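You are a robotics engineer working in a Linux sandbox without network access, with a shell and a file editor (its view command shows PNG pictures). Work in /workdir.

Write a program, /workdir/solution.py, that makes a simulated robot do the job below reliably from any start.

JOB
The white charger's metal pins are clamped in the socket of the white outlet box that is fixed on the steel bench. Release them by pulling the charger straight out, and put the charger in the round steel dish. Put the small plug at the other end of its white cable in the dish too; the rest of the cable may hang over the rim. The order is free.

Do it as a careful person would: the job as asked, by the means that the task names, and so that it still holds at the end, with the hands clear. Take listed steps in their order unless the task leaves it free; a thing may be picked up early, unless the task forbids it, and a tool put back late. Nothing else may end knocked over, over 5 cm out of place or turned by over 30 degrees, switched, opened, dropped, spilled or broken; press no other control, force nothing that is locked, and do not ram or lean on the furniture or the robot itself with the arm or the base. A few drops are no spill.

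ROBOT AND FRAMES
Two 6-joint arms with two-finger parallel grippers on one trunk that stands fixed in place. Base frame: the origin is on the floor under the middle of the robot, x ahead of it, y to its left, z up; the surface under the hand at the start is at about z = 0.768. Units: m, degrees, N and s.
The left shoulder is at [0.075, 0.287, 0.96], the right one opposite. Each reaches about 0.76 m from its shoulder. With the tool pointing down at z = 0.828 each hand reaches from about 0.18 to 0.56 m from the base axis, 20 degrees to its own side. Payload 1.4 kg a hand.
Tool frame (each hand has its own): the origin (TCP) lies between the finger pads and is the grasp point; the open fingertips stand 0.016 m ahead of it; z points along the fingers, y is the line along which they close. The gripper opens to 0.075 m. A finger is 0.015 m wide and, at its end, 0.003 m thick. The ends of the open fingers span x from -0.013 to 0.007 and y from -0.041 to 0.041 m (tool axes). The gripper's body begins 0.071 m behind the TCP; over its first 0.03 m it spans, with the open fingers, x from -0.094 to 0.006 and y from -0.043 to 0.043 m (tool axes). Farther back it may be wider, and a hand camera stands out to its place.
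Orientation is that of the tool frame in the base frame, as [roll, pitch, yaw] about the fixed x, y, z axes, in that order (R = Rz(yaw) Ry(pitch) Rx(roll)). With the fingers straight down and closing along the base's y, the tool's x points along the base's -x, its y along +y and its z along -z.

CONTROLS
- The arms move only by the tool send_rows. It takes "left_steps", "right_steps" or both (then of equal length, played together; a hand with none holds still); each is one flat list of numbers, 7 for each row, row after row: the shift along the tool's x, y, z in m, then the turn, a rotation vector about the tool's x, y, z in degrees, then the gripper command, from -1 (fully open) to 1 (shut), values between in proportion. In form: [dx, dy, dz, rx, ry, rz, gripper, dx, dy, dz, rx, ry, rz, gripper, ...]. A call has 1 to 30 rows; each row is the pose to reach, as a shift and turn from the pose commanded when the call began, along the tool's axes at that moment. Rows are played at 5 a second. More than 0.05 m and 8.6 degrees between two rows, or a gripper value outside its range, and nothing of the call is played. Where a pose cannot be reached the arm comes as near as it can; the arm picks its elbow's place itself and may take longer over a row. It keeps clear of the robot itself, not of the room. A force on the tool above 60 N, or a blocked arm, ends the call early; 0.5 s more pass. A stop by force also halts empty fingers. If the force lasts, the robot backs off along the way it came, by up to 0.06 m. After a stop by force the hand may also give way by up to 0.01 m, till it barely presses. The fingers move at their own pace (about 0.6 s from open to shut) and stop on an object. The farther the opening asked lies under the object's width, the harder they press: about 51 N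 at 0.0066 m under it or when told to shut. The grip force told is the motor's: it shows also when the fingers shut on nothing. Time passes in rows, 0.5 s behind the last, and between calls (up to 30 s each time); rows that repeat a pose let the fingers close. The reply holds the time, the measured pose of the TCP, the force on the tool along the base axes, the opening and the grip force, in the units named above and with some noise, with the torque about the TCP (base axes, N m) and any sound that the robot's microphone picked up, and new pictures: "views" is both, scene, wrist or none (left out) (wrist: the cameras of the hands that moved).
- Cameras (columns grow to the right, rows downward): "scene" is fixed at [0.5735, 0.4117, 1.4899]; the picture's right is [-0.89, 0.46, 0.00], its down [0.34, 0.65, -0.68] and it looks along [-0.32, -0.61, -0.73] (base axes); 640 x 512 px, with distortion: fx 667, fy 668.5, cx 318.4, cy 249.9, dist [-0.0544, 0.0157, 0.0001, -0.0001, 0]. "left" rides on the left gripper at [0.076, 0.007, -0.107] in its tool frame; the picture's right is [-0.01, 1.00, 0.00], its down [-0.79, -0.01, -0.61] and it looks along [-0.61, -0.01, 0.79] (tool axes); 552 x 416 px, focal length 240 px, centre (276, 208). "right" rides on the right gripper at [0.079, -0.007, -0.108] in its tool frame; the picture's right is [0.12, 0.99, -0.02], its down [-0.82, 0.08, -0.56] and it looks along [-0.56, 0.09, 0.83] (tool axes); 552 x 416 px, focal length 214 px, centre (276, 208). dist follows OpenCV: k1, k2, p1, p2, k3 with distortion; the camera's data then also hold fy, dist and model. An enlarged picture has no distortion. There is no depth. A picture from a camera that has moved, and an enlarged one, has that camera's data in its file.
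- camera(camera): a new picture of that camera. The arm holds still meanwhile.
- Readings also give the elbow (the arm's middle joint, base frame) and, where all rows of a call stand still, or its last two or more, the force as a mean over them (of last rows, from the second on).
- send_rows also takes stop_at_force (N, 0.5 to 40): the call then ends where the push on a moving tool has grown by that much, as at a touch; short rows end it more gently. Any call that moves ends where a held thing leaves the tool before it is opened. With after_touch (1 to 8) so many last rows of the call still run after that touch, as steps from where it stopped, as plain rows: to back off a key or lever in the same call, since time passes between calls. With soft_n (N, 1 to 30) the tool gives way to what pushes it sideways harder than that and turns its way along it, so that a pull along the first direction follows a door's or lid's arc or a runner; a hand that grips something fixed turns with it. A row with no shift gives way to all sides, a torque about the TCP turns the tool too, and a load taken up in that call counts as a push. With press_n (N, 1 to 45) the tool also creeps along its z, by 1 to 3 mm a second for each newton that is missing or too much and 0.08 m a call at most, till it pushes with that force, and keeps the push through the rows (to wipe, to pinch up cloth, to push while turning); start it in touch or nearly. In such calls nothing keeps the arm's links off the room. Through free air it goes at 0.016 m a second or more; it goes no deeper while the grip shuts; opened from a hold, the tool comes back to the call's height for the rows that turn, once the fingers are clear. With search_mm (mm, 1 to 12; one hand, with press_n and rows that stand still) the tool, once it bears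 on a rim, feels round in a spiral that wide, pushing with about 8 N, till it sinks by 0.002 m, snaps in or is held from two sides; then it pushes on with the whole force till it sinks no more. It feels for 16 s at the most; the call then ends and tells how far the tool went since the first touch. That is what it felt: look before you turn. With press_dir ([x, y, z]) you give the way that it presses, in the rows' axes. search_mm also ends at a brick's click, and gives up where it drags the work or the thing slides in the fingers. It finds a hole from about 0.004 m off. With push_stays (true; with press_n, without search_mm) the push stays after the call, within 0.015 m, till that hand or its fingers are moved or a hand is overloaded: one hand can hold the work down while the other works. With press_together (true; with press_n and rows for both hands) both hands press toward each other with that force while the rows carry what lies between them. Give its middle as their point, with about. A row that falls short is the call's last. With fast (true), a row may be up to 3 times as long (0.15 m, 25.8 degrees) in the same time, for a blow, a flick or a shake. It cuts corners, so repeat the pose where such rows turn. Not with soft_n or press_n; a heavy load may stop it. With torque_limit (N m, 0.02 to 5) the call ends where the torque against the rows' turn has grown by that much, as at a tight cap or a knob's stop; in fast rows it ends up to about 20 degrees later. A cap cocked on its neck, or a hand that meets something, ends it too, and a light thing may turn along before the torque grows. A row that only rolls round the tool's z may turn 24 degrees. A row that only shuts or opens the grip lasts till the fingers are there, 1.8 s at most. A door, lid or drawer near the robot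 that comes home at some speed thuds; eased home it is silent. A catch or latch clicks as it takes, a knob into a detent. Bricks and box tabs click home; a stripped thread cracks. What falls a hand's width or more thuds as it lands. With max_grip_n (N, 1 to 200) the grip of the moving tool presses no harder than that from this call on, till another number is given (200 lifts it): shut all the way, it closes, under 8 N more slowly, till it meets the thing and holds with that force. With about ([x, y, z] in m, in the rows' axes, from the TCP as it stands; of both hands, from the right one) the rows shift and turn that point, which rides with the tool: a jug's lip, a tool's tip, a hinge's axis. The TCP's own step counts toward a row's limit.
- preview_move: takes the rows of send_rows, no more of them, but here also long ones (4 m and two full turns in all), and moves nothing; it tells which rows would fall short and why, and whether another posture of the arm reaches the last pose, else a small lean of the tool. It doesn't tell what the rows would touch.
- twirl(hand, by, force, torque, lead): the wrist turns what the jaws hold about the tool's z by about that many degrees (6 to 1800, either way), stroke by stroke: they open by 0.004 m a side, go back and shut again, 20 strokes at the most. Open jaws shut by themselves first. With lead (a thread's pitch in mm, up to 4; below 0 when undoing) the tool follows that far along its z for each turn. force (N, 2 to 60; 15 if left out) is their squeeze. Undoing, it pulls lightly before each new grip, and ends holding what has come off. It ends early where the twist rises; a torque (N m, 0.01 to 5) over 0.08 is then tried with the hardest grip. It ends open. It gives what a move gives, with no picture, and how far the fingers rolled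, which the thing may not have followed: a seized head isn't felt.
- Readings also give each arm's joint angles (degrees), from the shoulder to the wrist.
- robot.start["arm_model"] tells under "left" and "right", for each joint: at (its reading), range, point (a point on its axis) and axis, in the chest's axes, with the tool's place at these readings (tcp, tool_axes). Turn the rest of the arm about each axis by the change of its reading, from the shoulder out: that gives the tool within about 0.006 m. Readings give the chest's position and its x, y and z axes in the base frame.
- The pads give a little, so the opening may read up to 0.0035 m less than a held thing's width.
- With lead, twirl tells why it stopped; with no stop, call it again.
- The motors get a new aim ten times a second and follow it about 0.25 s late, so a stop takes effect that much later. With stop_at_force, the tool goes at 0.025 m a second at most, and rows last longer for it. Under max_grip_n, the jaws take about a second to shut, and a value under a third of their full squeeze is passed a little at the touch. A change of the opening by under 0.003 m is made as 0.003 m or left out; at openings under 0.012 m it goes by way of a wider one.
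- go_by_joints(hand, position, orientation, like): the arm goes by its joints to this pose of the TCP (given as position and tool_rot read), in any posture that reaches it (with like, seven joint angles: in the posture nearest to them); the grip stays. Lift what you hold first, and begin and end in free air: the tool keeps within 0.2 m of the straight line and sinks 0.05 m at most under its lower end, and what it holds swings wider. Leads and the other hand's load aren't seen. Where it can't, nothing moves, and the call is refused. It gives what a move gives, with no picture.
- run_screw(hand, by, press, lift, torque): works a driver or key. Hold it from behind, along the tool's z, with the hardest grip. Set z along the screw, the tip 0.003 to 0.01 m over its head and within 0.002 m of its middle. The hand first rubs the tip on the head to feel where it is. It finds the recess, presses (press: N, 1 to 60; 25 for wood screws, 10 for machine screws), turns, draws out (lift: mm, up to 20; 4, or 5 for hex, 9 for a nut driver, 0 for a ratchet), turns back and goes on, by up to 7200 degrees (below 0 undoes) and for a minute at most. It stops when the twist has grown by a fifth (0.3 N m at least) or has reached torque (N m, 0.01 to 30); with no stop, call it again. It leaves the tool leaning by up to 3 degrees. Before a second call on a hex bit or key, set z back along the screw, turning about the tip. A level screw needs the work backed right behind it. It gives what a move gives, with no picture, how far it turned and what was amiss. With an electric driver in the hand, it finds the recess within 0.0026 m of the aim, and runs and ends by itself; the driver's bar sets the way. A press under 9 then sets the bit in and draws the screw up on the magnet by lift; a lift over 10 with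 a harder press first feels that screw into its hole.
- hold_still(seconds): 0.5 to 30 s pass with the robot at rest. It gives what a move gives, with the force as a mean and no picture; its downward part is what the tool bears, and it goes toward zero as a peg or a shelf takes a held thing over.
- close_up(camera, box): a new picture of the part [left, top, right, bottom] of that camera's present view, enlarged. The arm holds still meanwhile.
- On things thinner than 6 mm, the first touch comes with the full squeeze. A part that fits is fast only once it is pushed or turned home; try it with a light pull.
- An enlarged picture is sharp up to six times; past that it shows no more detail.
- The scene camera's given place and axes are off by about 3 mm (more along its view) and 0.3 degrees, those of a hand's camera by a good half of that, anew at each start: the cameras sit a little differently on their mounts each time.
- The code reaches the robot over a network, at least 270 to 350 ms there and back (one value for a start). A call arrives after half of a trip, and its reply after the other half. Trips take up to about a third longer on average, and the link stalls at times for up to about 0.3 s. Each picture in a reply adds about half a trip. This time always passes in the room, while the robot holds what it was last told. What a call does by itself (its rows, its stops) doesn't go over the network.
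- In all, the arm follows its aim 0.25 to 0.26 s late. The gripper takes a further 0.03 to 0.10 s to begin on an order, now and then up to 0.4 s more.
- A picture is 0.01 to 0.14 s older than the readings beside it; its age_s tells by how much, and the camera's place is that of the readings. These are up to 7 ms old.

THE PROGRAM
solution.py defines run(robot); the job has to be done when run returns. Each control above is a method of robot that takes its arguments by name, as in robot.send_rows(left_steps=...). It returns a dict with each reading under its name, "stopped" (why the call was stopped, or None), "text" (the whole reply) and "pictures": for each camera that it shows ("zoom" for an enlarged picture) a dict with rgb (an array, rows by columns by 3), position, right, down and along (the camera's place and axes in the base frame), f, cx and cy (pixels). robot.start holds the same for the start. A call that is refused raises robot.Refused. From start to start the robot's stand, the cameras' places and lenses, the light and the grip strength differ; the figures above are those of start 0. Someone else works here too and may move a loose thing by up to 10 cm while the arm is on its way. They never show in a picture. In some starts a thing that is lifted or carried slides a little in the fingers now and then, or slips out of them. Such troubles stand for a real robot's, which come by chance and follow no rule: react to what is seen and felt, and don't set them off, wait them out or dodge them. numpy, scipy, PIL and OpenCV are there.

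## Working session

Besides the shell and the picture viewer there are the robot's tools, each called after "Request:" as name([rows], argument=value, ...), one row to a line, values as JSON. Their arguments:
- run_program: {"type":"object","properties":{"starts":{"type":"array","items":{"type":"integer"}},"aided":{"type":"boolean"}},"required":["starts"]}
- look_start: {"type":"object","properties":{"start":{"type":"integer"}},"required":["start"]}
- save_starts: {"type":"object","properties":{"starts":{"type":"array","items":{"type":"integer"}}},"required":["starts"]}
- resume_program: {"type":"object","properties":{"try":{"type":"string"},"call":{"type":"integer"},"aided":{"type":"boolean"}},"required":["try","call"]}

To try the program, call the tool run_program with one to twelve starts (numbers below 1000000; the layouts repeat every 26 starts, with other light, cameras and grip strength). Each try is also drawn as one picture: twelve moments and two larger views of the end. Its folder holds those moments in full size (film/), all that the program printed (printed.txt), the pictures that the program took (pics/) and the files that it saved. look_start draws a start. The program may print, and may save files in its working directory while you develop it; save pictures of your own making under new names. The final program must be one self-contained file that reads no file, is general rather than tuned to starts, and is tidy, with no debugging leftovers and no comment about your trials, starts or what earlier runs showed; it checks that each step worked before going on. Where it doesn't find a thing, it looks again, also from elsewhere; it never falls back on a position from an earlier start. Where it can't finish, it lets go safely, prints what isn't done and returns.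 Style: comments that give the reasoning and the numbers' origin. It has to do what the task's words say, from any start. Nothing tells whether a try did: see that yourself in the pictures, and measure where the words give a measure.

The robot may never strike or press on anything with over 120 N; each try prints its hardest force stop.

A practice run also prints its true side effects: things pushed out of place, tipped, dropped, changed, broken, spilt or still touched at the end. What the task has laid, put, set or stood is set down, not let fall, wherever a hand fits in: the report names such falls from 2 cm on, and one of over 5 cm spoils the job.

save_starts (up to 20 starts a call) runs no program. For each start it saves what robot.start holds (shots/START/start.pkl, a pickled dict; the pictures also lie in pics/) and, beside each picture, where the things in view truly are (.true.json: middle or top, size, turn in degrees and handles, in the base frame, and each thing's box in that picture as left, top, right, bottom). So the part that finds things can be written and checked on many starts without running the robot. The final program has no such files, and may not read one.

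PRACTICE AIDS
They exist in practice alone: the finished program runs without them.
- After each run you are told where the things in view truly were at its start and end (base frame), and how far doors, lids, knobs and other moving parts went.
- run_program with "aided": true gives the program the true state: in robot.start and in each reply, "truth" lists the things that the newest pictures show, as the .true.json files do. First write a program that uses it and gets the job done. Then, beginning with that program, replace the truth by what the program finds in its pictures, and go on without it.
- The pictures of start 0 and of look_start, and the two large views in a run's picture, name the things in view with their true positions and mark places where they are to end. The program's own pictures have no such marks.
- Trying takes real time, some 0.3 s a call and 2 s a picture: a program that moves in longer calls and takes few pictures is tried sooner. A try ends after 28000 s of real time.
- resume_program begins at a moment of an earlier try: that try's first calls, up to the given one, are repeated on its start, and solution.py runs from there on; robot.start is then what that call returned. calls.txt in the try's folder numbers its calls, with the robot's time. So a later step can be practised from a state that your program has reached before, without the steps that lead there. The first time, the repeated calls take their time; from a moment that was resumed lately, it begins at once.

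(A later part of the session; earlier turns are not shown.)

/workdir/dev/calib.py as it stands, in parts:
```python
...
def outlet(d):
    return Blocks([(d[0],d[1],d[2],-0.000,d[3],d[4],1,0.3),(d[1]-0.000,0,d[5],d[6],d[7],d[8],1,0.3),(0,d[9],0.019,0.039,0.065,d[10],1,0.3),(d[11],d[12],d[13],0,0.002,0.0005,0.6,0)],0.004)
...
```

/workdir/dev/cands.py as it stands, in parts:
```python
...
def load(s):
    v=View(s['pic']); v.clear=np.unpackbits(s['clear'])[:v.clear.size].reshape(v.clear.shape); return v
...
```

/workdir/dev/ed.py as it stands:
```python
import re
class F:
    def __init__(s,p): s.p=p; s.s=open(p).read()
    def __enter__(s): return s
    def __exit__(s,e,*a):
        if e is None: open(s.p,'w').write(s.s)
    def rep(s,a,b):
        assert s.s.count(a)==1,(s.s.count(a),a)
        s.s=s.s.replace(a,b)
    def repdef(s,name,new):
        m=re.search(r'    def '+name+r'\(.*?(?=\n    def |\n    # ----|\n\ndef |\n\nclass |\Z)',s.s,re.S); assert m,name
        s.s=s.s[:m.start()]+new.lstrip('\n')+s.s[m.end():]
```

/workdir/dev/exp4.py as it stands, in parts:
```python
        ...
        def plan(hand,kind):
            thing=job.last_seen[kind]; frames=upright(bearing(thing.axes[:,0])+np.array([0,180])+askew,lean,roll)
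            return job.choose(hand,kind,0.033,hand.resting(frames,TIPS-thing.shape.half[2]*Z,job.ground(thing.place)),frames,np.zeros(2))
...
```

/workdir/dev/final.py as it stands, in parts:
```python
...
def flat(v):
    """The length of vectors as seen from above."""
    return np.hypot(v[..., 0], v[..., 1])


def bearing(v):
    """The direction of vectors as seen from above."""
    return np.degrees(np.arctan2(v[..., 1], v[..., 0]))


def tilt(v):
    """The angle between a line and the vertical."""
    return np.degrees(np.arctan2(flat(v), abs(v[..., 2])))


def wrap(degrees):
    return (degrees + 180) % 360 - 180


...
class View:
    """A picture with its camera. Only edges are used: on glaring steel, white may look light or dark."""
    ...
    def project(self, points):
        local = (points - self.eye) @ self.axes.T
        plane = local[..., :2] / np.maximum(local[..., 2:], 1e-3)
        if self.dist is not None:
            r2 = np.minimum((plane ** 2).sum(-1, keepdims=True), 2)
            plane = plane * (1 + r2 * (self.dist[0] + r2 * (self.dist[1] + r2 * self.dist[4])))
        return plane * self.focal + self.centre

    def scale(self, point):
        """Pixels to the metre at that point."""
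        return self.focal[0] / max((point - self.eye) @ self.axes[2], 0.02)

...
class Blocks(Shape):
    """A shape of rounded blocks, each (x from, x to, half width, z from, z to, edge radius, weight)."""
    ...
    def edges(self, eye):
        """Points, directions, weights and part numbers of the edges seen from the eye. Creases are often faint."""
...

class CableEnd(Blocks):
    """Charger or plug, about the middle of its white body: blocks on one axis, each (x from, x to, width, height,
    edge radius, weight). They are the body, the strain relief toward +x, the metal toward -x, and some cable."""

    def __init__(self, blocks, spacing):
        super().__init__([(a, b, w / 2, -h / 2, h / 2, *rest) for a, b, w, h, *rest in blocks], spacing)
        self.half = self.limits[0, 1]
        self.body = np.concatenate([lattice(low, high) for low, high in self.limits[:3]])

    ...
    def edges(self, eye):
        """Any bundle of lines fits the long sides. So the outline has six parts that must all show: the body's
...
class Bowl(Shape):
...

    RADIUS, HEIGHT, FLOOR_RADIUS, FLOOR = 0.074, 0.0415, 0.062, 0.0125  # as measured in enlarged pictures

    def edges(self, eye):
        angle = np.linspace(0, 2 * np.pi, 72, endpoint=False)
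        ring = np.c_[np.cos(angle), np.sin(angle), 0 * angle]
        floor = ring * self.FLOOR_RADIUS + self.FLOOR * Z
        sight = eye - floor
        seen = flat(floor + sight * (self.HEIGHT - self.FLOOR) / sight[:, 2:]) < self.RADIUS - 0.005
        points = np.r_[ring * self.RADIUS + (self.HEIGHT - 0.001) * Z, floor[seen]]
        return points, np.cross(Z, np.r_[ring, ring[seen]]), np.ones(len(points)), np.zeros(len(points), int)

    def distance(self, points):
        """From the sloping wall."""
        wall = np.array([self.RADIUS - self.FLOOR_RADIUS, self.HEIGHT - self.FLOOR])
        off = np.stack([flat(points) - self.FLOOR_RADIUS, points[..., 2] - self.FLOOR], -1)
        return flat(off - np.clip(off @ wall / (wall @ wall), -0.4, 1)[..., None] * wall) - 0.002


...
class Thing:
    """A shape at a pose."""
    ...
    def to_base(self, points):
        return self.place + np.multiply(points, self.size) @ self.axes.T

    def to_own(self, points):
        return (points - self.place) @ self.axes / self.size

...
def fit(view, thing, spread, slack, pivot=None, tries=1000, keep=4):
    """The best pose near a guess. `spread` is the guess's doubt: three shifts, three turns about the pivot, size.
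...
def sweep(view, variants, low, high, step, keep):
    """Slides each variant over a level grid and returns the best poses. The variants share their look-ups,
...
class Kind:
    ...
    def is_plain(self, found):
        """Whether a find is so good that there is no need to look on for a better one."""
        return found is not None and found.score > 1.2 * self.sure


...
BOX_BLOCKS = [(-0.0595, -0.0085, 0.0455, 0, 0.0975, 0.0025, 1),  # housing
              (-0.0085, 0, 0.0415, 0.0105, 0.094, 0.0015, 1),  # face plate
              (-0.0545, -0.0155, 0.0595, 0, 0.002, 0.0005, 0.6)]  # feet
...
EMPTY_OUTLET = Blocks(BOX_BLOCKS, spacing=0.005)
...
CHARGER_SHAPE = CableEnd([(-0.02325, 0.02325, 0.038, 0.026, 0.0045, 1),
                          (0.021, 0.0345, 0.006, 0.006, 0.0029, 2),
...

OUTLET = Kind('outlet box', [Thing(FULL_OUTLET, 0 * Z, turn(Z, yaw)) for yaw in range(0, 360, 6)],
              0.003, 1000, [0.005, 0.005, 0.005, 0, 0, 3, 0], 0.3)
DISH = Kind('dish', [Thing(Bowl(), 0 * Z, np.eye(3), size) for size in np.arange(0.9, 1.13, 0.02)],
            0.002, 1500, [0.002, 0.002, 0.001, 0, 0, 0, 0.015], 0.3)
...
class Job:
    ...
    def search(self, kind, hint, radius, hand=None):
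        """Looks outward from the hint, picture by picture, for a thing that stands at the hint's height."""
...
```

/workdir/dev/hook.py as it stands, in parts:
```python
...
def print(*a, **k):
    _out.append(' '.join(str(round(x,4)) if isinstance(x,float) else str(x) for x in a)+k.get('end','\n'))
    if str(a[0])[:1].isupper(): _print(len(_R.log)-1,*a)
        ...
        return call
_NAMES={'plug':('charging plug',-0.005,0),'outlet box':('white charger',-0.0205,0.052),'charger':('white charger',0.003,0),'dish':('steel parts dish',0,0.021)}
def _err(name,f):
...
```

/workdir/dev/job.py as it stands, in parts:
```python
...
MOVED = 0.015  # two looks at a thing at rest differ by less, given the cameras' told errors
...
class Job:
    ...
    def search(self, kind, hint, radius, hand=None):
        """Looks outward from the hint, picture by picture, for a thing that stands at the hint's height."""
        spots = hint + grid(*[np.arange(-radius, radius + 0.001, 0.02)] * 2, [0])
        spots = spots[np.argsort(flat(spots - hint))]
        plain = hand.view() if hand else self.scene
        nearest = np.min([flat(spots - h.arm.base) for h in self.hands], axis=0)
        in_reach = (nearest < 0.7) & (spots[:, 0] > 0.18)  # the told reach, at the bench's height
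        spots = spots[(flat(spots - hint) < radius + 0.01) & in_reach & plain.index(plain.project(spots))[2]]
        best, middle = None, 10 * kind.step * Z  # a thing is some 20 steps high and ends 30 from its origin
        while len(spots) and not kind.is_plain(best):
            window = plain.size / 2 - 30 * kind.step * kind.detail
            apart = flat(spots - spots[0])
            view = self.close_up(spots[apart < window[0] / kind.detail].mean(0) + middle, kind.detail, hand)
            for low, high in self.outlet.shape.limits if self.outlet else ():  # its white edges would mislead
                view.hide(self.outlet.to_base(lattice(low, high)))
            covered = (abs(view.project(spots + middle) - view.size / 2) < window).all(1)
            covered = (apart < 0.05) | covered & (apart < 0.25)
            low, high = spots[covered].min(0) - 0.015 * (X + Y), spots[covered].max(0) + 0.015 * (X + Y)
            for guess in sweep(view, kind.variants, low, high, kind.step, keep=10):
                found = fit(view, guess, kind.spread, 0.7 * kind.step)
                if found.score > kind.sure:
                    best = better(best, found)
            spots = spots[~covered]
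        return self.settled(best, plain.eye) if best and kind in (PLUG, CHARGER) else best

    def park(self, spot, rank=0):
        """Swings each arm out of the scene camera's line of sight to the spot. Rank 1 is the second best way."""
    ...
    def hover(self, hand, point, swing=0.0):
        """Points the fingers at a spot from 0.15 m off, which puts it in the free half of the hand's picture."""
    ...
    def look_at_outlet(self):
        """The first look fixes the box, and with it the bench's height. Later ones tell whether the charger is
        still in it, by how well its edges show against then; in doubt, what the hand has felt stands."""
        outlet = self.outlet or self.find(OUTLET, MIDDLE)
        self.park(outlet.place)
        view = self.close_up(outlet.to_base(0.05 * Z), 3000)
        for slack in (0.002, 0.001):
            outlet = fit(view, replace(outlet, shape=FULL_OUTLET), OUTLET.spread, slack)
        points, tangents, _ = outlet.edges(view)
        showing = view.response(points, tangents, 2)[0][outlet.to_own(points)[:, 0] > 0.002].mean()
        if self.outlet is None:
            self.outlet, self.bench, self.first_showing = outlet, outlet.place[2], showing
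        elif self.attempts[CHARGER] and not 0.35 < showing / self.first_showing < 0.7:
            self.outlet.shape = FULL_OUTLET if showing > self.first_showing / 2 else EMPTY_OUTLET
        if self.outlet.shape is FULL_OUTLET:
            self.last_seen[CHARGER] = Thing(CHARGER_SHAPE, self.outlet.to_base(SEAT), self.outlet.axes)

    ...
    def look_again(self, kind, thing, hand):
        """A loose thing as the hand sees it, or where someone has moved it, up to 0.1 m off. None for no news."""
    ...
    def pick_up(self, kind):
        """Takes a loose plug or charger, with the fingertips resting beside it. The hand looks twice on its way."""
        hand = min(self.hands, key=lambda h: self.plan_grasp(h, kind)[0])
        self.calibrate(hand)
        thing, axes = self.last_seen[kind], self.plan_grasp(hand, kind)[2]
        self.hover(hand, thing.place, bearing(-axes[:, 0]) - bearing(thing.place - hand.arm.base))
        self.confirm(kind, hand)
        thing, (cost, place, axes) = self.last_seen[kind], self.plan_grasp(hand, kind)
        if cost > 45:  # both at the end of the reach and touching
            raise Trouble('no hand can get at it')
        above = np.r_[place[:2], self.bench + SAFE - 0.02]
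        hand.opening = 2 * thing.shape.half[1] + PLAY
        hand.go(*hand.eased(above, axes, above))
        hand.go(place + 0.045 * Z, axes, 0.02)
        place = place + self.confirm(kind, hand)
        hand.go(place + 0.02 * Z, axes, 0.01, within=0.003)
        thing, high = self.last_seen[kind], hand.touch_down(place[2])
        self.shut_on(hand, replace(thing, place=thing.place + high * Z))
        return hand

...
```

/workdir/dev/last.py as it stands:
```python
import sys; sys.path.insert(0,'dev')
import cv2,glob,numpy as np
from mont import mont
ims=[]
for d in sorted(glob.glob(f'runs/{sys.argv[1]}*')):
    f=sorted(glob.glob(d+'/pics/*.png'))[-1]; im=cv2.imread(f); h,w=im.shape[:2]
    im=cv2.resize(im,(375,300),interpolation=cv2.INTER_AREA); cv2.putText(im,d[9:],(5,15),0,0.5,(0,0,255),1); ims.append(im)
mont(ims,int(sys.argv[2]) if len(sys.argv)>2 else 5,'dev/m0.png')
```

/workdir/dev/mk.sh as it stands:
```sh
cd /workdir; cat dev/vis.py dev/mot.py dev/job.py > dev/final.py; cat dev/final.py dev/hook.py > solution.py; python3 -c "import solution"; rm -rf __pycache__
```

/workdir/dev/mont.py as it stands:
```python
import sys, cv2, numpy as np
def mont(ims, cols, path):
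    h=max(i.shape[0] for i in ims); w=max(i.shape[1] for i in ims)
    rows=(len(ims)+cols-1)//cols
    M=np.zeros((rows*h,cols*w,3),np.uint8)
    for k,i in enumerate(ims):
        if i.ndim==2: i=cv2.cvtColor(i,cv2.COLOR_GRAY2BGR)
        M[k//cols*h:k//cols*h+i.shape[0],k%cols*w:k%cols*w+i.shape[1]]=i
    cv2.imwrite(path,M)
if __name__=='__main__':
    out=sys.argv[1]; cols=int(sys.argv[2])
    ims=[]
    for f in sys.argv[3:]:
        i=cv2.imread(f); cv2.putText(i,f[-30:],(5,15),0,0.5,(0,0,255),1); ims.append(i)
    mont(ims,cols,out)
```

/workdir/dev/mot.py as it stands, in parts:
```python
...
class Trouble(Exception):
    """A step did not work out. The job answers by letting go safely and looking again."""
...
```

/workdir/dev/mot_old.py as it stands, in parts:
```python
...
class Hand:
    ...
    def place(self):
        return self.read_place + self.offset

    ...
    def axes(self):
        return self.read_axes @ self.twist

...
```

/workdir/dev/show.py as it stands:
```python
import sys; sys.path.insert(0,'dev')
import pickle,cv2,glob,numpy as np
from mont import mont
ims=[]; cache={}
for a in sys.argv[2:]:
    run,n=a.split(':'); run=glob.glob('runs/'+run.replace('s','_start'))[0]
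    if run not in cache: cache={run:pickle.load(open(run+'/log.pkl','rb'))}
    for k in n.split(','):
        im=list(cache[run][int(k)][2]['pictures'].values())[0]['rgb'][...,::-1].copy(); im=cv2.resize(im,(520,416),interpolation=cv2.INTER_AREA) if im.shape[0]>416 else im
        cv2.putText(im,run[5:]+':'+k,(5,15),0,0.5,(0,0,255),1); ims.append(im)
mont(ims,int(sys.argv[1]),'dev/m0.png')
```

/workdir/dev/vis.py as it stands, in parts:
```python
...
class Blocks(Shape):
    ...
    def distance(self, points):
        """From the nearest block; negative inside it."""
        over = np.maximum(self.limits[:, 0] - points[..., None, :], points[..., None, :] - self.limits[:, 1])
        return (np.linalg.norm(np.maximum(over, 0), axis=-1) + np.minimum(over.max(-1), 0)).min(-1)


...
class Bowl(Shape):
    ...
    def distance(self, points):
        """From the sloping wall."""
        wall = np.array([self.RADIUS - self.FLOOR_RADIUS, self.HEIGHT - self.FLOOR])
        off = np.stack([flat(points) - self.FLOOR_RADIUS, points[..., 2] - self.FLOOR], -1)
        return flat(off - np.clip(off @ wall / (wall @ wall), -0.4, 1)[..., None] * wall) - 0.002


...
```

```bash
cd /workdir && python3 dev/show.py 3 023s2008:0,4,39; grep -h "search outlet" runs/01[89]*/trace.txt runs/02[0-3]*/trace.txt | awk '{printf $7" "}'; echo; grep -h "^1 outlet" runs/02[1-3]*/trace.txt | awk '{printf $3" "}'; grep -m1 -h "^outlet" runs/01[89]*/trace.txt | awk '{printf $2" "}';echo; grep -h " sight " runs/01[89]*/trace.txt runs/02[0-3]*/trace.txt | awk '{print $4}' | sort | head -20 | tr '\n' ' '; echo;  grep -h "search dish 0.6" runs/01[89]*/trace.txt runs/02[1-3]*/trace.txt | awk '{print $6}' | sort | head -20 | tr '\n' ' '; cut -c1-120 runs/023_start2008/trace.txt | grep -v choose | sed -n '26,40p'
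```

```text
0.52 0.55 0.52 0.55 0.57 0.56 0.52 0.57 0.48 0.61 0.55 0.52 0.53 0.53 0.54 0.5 0.61 0.44 0.6 0.51 0.48 0.57 0.47 0.57 0.59 0.35 0.59 0.47 0.5 0.6 0.5 0.6 0.44 0.47 0.5 0.49 0.55 0.54 0.56 0.36 0.58 0.55 0.54 0.6 0.5 0.5 0.63 0.61 0.52 0.46 
0.44 0.51 0.48 0.51 0.48 0.46 0.43 0.51 0.51 0.54 0.51 0.28 0.5 0.5 0.49 0.55 0.55 0.51 0.51 0.56 0.5 0.42 0.48 0.52 0.48 0.52 0.53 0.5 0.48 0.56 0.49 0.53 0.52 0.47 0.44 0.44 0.48 0.52 0.57 0.41 0.57 0.5 0.55 0.56 
0.31 0.36 0.38 0.42 0.42 0.42 0.42 0.42 0.43 0.43 0.44 0.44 0.44 0.44 0.44 0.45 0.45 0.45 0.45 0.45 
0.4 0.42 0.42 0.43 0.43 0.44 0.44 0.44 0.45 0.46 0.46 0.46 0.46 0.46 0.46 0.47 0.47 0.47 0.47 0.47 107-107 search charger 0.02 left None true [0.451, 0.439, 0.828] 128.0 tilt 90
108-108 search charger 0.12 scene None true [0.451, 0.439, 0.828] 128.0 tilt 90
109-113 search charger 0.12 left None true [0.451, 0.439, 0.828] 128.0 tilt 90
116-116 search charger 0.02 left None true [0.451, 0.439, 0.828] 128.0 tilt 90
117-117 search charger 0.12 scene None true [0.451, 0.439, 0.828] 128.0 tilt 90
118-122 search charger 0.12 left None true [0.451, 0.439, 0.828] 128.0 tilt 90
   STOP 125 stopped in row 2 (left hand): the force on the tool passed its limit at 68 N (the readings are from after th
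With the charger: stopped in row 2 (left hand): the force on the tool passed its limit at 68 N (the readings are from af
126 park 35 -35
126 outlet 0.28 full
129-129 search dish 0.6 scene 0.48 err [-16.4 -13.  -22.7] yaw 0 tilt 0
130-130 search plug 0.06 scene 0.55 err [-16.8  -9.1 -26.2] yaw 1 tilt 90
With the charger: a pose was out of reach.
138 park 35 -35
138 outlet 0.28 full
```

View /workdir/dev/m0.png

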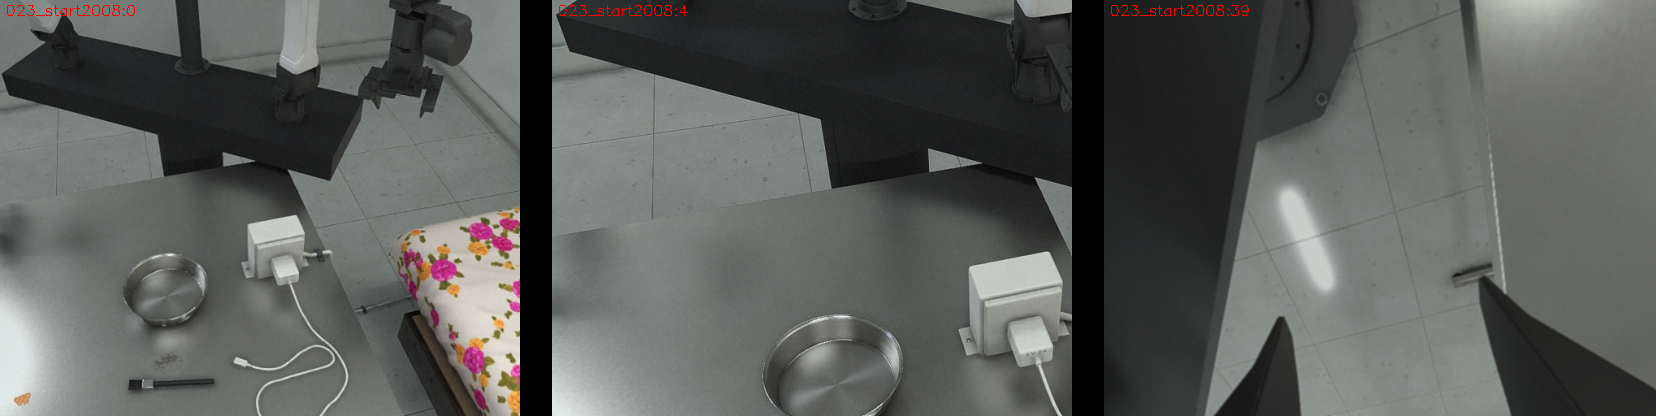

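```bash
cd /workdir && cat > dev/wide.py <<'E'
# collects wide scene pictures with truth, and sweeps them for outlet and dish
import sys; sys.path.insert(0,'dev')
import pickle,json,glob,os,numpy as np
from final import *
from multiprocessing import Pool
def truth():
    L={21:{'white charger':dict(centre=[0.41,-0.076,0.826],yaw=-141),'steel parts dish':dict(centre=[0.584,0.036,0.794])}}
    for s in range(40):
        for f in glob.glob(f'shots/{s}/pics/*.true.json'):
            j=json.load(open(f)); j=j if isinstance(j,list) else j.get('things',j)
            for t in j: L.setdefault(s%26,{})[t['name']]=t
    return L
def big(p,detail):
    m=float(np.clip(detail/View(p).scale(np.array([0.42,0,0.77])),1,2.2)); q=dict(p)
    q['rgb']=cv2.resize(p['rgb'],None,fx=m,fy=m,interpolation=cv2.INTER_CUBIC)
    for k in ('f','fy'): 
        if k in p: q[k]=p[k]*m
    for k in ('cx','cy'): q[k]=(p[k]+.5)*m-.5
    return q
def right(kind,f,T):
    if kind is DISH: return flat(f.place-T['steel parts dish']['centre'])<0.03
    t=T['white charger']; return flat(f.to_base([0.02,0,0])-t['centre'])<0.03 and abs(wrap(bearing(f.axes[:,0])-t['yaw']+90))<8
def one(s):
    out={}
    for kind in (OUTLET,DISH)[:int(sys.argv[1])]:
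        v=View(big(P[s],kind.detail)); C=[]
        for y in (-0.6,-0.2,0.2):
            C+=[fit(v,g,kind.spread,0.7*kind.step) for g in sweep(v,kind.variants,np.array([0.18,y,0.768]),np.array([0.72,y+0.41,0.768]),kind.step,5)]
        out[kind.name]=[(f.place,f.axes,f.size,f.score,right(kind,f,L[s%26])) for f in C]
    return out
L=truth()
P=pickle.load(open('dev/wide.pkl','rb')) if os.path.exists('dev/wide.pkl') else {}
if __name__=='__main__':
    for d in glob.glob('shots/*'):
        s=int(d[6:])
        if s not in P: P[s]=pickle.load(open(d+'/start.pkl','rb'))['pictures']['scene']
    for d in glob.glob('runs/*/log.pkl'):
        s=int(d.split('start')[1][:-8])
        if s not in P: P[s]=pickle.load(open(d,'rb'))[0][2]['pictures']['scene']
    pickle.dump(P,open('dev/wide.pkl','wb'))
    with Pool(2) as p: R=dict(zip(P,p.map(one,list(P),1)))
    pickle.dump(R,open('dev/wide_r.pkl','wb'))
    for k in R[0]:
        print(k,len(R))
        print(' true ',sorted((round(float(max([c[3] for c in r[k] if c[4]],default=0)),2),s) for s,r in R.items())[:16])
        print(' false',sorted((round(float(max([c[3] for c in r[k] if not c[4]],default=0)),2),s) for s,r in R.items())[::-1][:12])
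E
time OMP_NUM_THREADS=1 python3 -B dev/wide.py 2
```

```text
Still running in the background as job /tmp/bash_jobs.1000/0c953fa28aa0 (pid 5971).
```

```bash
cat /tmp/bash_jobs.1000/0c953fa28aa0/std*
```

```text
real	9m58.766s
user	18m40.727s
sys	0m51.410s
outlet box 82
 true  [(0.0, 11), (0.33, 35), (0.34, 1056), (0.38, 2024), (0.39, 8), (0.41, 14), (0.41, 1061), (0.42, 7), (0.42, 20), (0.43, 122), (0.44, 0), (0.44, 6), (0.44, 18), (0.44, 28), (0.44, 1062), (0.45, 32)]
 false [(0.44, 71), (0.44, 59), (0.44, 19), (0.44, 12), (0.43, 60), (0.43, 26), (0.43, 17), (0.42, 2013), (0.42, 64), (0.41, 2020), (0.41, 2015), (0.41, 13)]
dish 82
 true  [(0.28, 15), (0.28, 1055), (0.3, 16), (0.31, 11), (0.31, 1058), (0.31, 2017), (0.33, 121), (0.33, 1043), (0.33, 2008), (0.34, 17), (0.35, 31), (0.35, 110), (0.35, 114), (0.36, 1050), (0.37, 26), (0.37, 33)]
 false [(0.35, 7), (0.33, 1058), (0.32, 122), (0.32, 18), (0.27, 2020), (0.27, 37), (0.26, 114), (0.25, 69), (0.25, 33), (0.25, 19), (0.24, 2019), (0.24, 1062)]
```

```bash
cd /workdir && cat > dev/wide2.py <<'E'
import sys; sys.path.insert(0,'dev')
from wide import *
from mont import mont
R=pickle.load(open('dev/wide_r.pkl','rb'))
def crop(s,kind,f,txt):
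    p=big(P[s],kind.detail); v=View(p); u=v.project(f.to_base([0,0,0.04])); m=800/v.scale(f.place); M=np.array([[m,0,80-m*u[0]],[0,m,80-m*u[1]]]); im=cv2.warpAffine(p['rgb'][...,::-1].copy(),M,(160,160))
    for q in v.project(f.edges(v)[0]): im[tuple(np.clip((M@np.r_[q,1]).round().astype(int)[::-1],0,159))]=(0,0,255)
    cv2.putText(im,txt,(2,12),0,0.4,(255,0,0),1); return im
if __name__=='__main__':
  ims=[]
  for kind,name in ((OUTLET,'white charger'),(DISH,'steel parts dish')):
    if kind.name not in R[0]: continue
    for far in (False,True)[kind is DISH:]:
        B=[]
        for s,r in R.items():
            C=[c for c in r[kind.name] if not c[4] and (kind is DISH or (flat(c[0]-L[s%26][name]['centre'])>0.12)==far)]
            if C: B.append((s,max(C,key=lambda c:c[3])))
        B.sort(key=lambda b:-b[1][3])
        ims+=[crop(s,kind,Thing(kind.variants[0].shape,*c[:4]),f'{s} {c[3]:.2f}') for s,c in B[:10]]
  mont(ims,10,'dev/m0.png')
E
python3 -B dev/wide2.py
```

```text
(no output)
```

View /workdir/dev/m0.png

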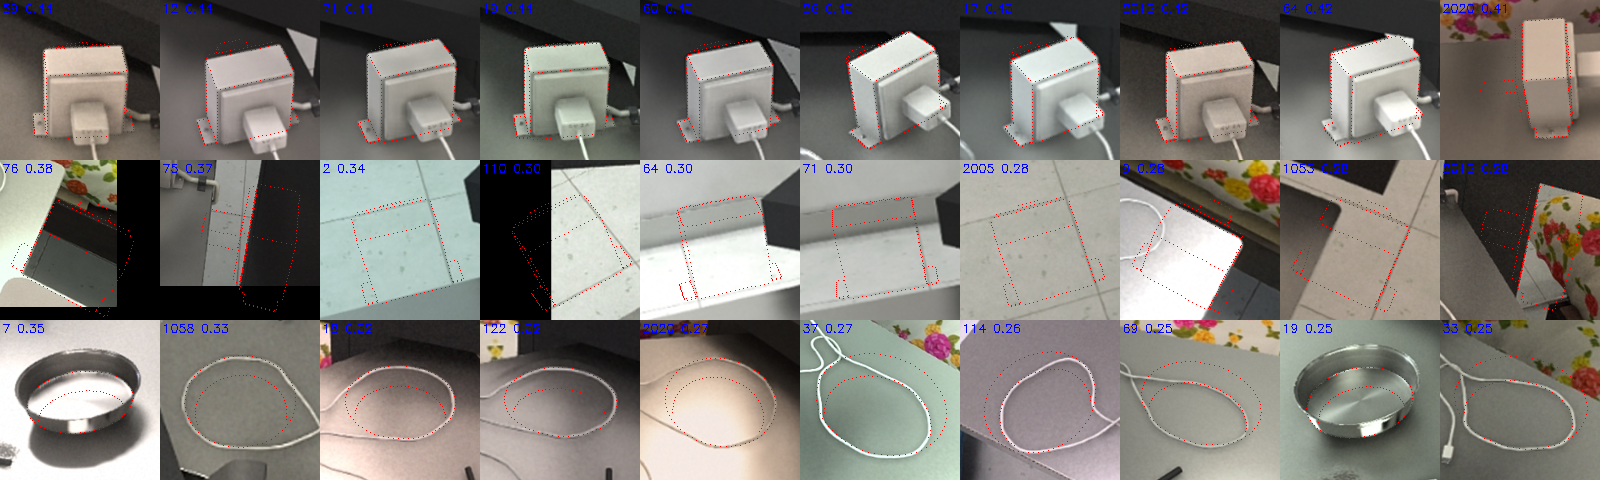

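```bash
cd /workdir && cp dev/final.py dev/final_old.py && PYTHONPATH=dev python3 -B - <<'E'
from ed import F
with F('dev/vis.py') as f:
    f.rep("class CableEnd(Blocks):",'''class OutletSought(Blocks):
    """The outlet box with the charger in it, for the search. Any corner of floor tiles fits half a box, and the
    box fits itself back to front. So five parts must all show: front, back, both sides, and the charger."""

    def edges(self, eye):
        points, tangents, weights, _ = super().edges(eye)
        parts = np.where(tangents[:, 1] > 0, points[:, 0] > self.limits[0, :, 0].mean(), 2 + (points[:, 1] > 0))
        return points, tangents, weights, np.where(points[:, 0] > 0.001, 0, 1 + parts)


class CableEnd(Blocks):''')
    f.rep("FULL_OUTLET = Blocks(BOX_BLOCKS + [(0, 0.0465, 0.019, 0.039, 0.065, 0.0045, 1)], spacing=0.005)  # with the charger\n","FULL_OUTLET = Blocks(FULL_BLOCKS, spacing=0.005)\nSOUGHT_OUTLET = OutletSought(FULL_BLOCKS, spacing=0.005)\n")
    f.rep("SEAT = ","FULL_BLOCKS = BOX_BLOCKS + [(0, 0.0465, 0.019, 0.039, 0.065, 0.0045, 1)]  # with the charger\nSEAT = ")
    f.rep("[Thing(FULL_OUTLET, 0 * Z","[Thing(SOUGHT_OUTLET, 0 * Z")
    f.rep("np.ones(len(points)), np.zeros(len(points), int)\n","np.ones(len(points)), parts\n")
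    f.rep("        return points, np.cross(Z, np.r_[ring","        parts = np.repeat([0, 1], [len(ring), seen.sum()])\n        return points, np.cross(Z, np.r_[ring")
    f.rep('''"""The dish at size 1, about the middle of its foot. It shows as two rings: the rim and the floor's edge."""''',
          '''"""The dish at size 1, about the middle of its foot. A loop of the cable can pass for one ring, so two must
    show: the rim, and the edge of the floor."""''')
E
sh dev/mk.sh; cat > dev/big.py <<'E'
import sys; sys.path.insert(0,'dev')
from wide import *
import final_old as O, final as N
def build():
    S=[]; seen=set()
    for d in sorted(glob.glob('runs/*/looks.pkl')):
        run=d.split('/')[1]; s=int(run[9:])
        if run<'016' or run[:3]=='022': continue
        Lg=pickle.load(open(f'runs/{run}/log.pkl','rb')); K=pickle.load(open(d,'rb'))
        o=[k for k in K if k[1]=='outlet box']; ds=[k for k in K if k[1]=='dish' and Lg[k[0]][1]['camera']=='scene']; dh=[k for k in K if k[1]=='dish' and Lg[k[0]][1]['camera']!='scene']
        if s in seen or run[:3]=='020' and s in (104,110,114,122): continue
        seen.add(s)
        for n,kind,eye,axes,clear,low,high,T in o[:1]+o[1:][-1:]+ds[:1]+ds[-1:]+dh[-1:]:
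            p=dict(Lg[n][2]['pictures']['zoom']); p.update(position=eye,right=axes[0],down=axes[1],along=axes[2]); p['rgb']=cv2.imencode('.png',p['rgb'])[1]
            S.append(dict(s=s,n=n,kind=kind,pic=p,clear=clear,low=low,high=high,cam=Lg[n][1]['camera']))
    pickle.dump(S,open('dev/big.pkl','wb'))
if not os.path.exists('dev/big.pkl'): build()
S=[x for x in pickle.load(open('dev/big.pkl','rb')) if x['kind'][0] in sys.argv[1]]
def view(x,M):
    v=M.View({**x['pic'],'rgb':cv2.imdecode(x['pic']['rgb'],1)}); v.clear=np.unpackbits(x['clear'])[:v.grey.size].reshape(v.grey.shape); return v
def one(i):
    x=S[i]; out=[]
    for M in (O,N)[len(sys.argv)>2:]:
        kind=M.DISH if x['kind']=='dish' else M.OUTLET; v=view(x,M)
        C=[M.fit(v,g,kind.spread,0.7*kind.step) for g in M.sweep(v,kind.variants,x['low'],x['high'],kind.step,10)]
        ok=[right(DISH if x['kind']=='dish' else OUTLET,f,L[x['s']%26]) for f in C]
        out.append([max([f.score for f,o in zip(C,ok) if o==w],default=0) for w in (True,False)])
    return out
if __name__=='__main__':
    with Pool(2) as p: R=np.array(p.map(one,range(len(S)),1))
    for name,sel in (('outlet',lambda x:x['kind']!='dish'),('dish scene',lambda x:x['kind']=='dish' and x['cam']=='scene'),('dish hand',lambda x:x['kind']=='dish' and x['cam']!='scene')):
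        I=[i for i,x in enumerate(S) if sel(x)]
        if I: print(name,len(I))
        for m in range(R.shape[1]) if I else ():
            print(' true ',*[f"{R[i,m,0]:.2f}({S[i]['s']}:{S[i]['n']})" for i in sorted(I,key=lambda i:R[i,m,0])[:9]],'median %.2f'%np.median(R[I,m,0]))
            print(' false',*[f"{R[i,m,1]:.2f}({S[i]['s']}:{S[i]['n']})" for i in sorted(I,key=lambda i:-R[i,m,1])[:6]])
E
time OMP_NUM_THREADS=1 python3 -B dev/big.py od
```

```text
outlet 49
 true  0.00(1046:4) 0.00(1050:4) 0.00(110:4) 0.00(114:4) 0.00(117:3) 0.00(2008:4) 0.00(2012:4) 0.00(2015:4) 0.44(1056:3) median 0.52
 false 0.44(59:3) 0.44(2013:3) 0.43(71:3) 0.43(2015:6) 0.43(2020:3) 0.42(64:3)
 true  0.00(1046:4) 0.00(1050:4) 0.00(110:4) 0.00(114:4) 0.00(117:3) 0.00(2008:4) 0.00(2012:4) 0.00(2015:4) 0.43(1056:3) median 0.53
 false 0.37(75:3) 0.34(59:3) 0.33(64:3) 0.33(71:3) 0.32(2016:3) 0.32(1055:3)
dish scene 84
 true  0.00(1050:15) 0.00(1061:5) 0.00(2008:6) 0.00(2015:8) 0.21(73:5) 0.23(1054:5) 0.31(117:22) 0.33(2023:5) 0.40(110:20) median 0.49
 false 0.36(122:192) 0.35(75:5) 0.32(69:82) 0.31(122:5) 0.30(73:5) 0.28(1061:5)
 true  0.00(73:5) 0.00(1050:15) 0.00(1061:5) 0.00(2008:6) 0.00(2015:8) 0.12(1054:5) 0.31(2012:23) 0.31(117:22) 0.38(61:5) median 0.48
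 false 0.34(69:82) 0.30(73:5) 0.27(2020:125) 0.25(122:5) 0.23(2019:84) 0.23(122:192)
dish hand 41
 true  0.21(104:227) 0.24(59:68) 0.27(60:71) 0.28(1062:74) 0.32(121:271) 0.38(2008:61) 0.44(2024:72) 0.45(1056:105) 0.45(1054:28) median 0.54
 false 0.63(104:227) 0.20(2016:108) 0.17(118:140) 0.16(117:186) 0.15(2020:109) 0.15(1058:109)
 true  0.20(104:227) 0.24(59:68) 0.26(1062:74) 0.26(60:71) 0.31(121:271) 0.38(2008:61) 0.42(1054:28) 0.43(2024:72) 0.43(1056:105) median 0.54
 false 0.63(104:227) 0.19(2016:108) 0.18(118:140) 0.15(61:69) 0.15(1058:109) 0.14(117:186)
real	5m8.182s
user	9m50.027s
sys	0m11.938s
```

```bash
cd /workdir && PYTHONPATH=dev python3 -B - <<'E'
from ed import F
with F('dev/job.py') as f:
    f.rep("while len(spots) and not kind.is_plain(best):","while len(spots):")
    f.rep("""            spots = spots[~covered]
""","""            spots = spots[~covered]
            if kind.is_plain(best):  # it may yet be a false fit to the real thing, so its surroundings are finished
                spots = spots[flat(spots - best.place) < 30 * kind.step]
""")
E
sh dev/mk.sh; time OMP_NUM_THREADS=1 timeout 570 python3 -B dev/wide.py 1 && python3 -B dev/wide2.py
```

```text
outlet box 82
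 true  [(0.0, 11), (0.32, 35), (0.34, 1056), (0.38, 8), (0.38, 2024), (0.4, 7), (0.4, 14), (0.42, 122), (0.42, 1061), (0.44, 20), (0.44, 1062), (0.44, 1065), (0.45, 18), (0.45, 22), (0.45, 29), (0.45, 1051)]
 false [(0.43, 19), (0.33, 75), (0.33, 64), (0.32, 1051), (0.32, 59), (0.31, 2020), (0.31, 2013), (0.3, 2016), (0.3, 71), (0.29, 36), (0.29, 13), (0.27, 118)]
real	4m38.346s
user	8m43.180s
sys	0m19.201s
```

View /workdir/dev/m0.png

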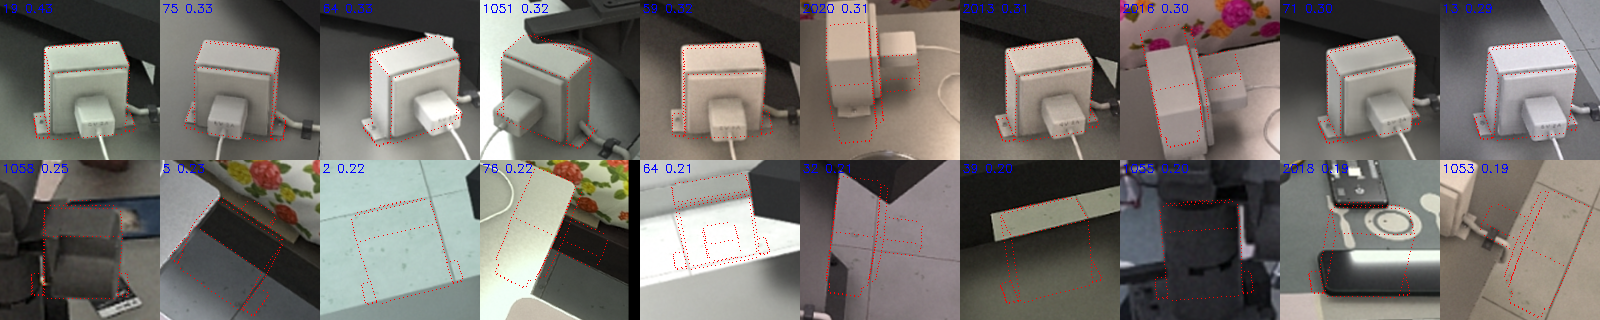

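```bash
cd /workdir && cat > dev/wide3.py <<'E'
import sys; sys.path.insert(0,'dev')
from wide import *
R=pickle.load(open('dev/wide_r.pkl','rb')); M=[]
for s,r in R.items():
    r=r['outlet box']; t=[c for c in r if c[4]]; f=max((c for c in r if not c[4]),key=lambda c:c[3])
    if not t: continue
    t=max(t,key=lambda c:c[3]); n=[]
    for c in (t,f):
        th=Thing(SOUGHT_OUTLET,*c[:4]); e=th.to_own(np.array(P[s]['position'])); n+=[int((SOUGHT_OUTLET.edges(e)[3]==0).sum()),round(bearing(e)),round(tilt(e))]
    M.append((round(float(t[3]-f[3]),2),s,*n))
print(*sorted(M)[:8],sep='\n'); print(sorted(m[2:5] for m in M)[:8]); print(sorted(abs(m[3]) for m in M)[-8:],sorted(m[4] for m in M)[::9])
E
python3 -B dev/wide3.py
```

```text
(0.06, 19, 51, -12, 49, 6, 170, 52)
(0.13, 1051, 51, 36, 49, 11, -149, 51)
(0.14, 35, 30, -108, 42, 42, 77, 41)
(0.14, 75, 51, 9, 48, 6, -173, 51)
(0.15, 14, 32, -105, 49, 42, 83, 49)
(0.17, 1056, 21, -163, 31, 45, 20, 27)
(0.18, 36, 51, -39, 56, 3, 150, 58)
(0.18, 59, 51, -7, 46, 6, 175, 49)
[(20, -178, 31), (21, -163, 31), (25, -134, 34), (25, 135, 28), (26, -121, 43), (29, -114, 40), (29, 129, 23), (30, -115, 28)]
[114, 115, 121, 129, 134, 135, 163, 178] [23, 32, 34, 39, 40, 45, 47, 48, 49]
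```

```bash
cd /workdir && PYTHONPATH=dev python3 -B - <<'E'
from ed import F
with F('dev/vis.py') as f:
    f.rep("""np.where(points[:, 0] > 0.001, 0, 1 + parts)
""","""np.where(points[:, 0] > 0.001, 0, 1 + parts)

    def likeness(self, view, thing):
        \"\"\"A sliver of the charger, under a third of its 50 points, proves little.\"\"\"
        return np.clip((self.edges(thing.to_own(view.eye))[3] == 0).sum() / 16, 0.7, 1)
""")
with F('dev/job.py') as f:
    f.rep("""        if self.outlet is None:
""","""        if self.outlet is None:
            if outlet.score < OUTLET.sure:
                raise Trouble('a closer look does not bear out the outlet box')
""")
    f.repdef('confirm','''
    def confirm(self, kind, hand, must_see):
        """Looks again and returns the small correction to the thing's place. A large one spoils the plan."""
        before, dish = self.last_seen[kind], self.dish
        if dish.distance(before.place) < 0.05:  # the rim may hide it, but then shows the same error of the hand
            self.dish = self.search(DISH, dish.place, 0.02, hand) or dish
        found = self.look_again(kind, before, hand)
        if must_see and not found and not (self.dish is not dish and kind.is_plain(before)):
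            raise Trouble("the hand's camera does not see it")
        self.last_seen[kind] = found or replace(before, place=before.place + (self.dish.place - dish.place) * [1, 1, 0])
        shift = self.last_seen[kind].place - before.place
        if flat(shift) > 2 * MOVED:
            raise Trouble('it is no longer where it was')
        return shift
''')
    f.rep("""        self.hover(hand, thing.place, bearing(-axes[:, 0]) - bearing(thing.place - hand.arm.base))
        self.confirm(kind, hand)
""","""        swing = bearing(-axes[:, 0]) - bearing(thing.place - hand.arm.base)
        self.hover(hand, thing.place, (swing, 50, -50)[(self.attempts[kind] - 1) % 3])  # a new angle for each attempt
        self.confirm(kind, hand, must_see=True)
""")
    f.rep("place + self.confirm(kind, hand)","place + self.confirm(kind, hand, must_see=False)")
with F('dev/hook.py') as f:
    f.rep("_NAMES={","import json as _json\n_NAMES={")
E
sh dev/mk.sh; python3 dev/last.py 023 4
```

```text
(no output)
```

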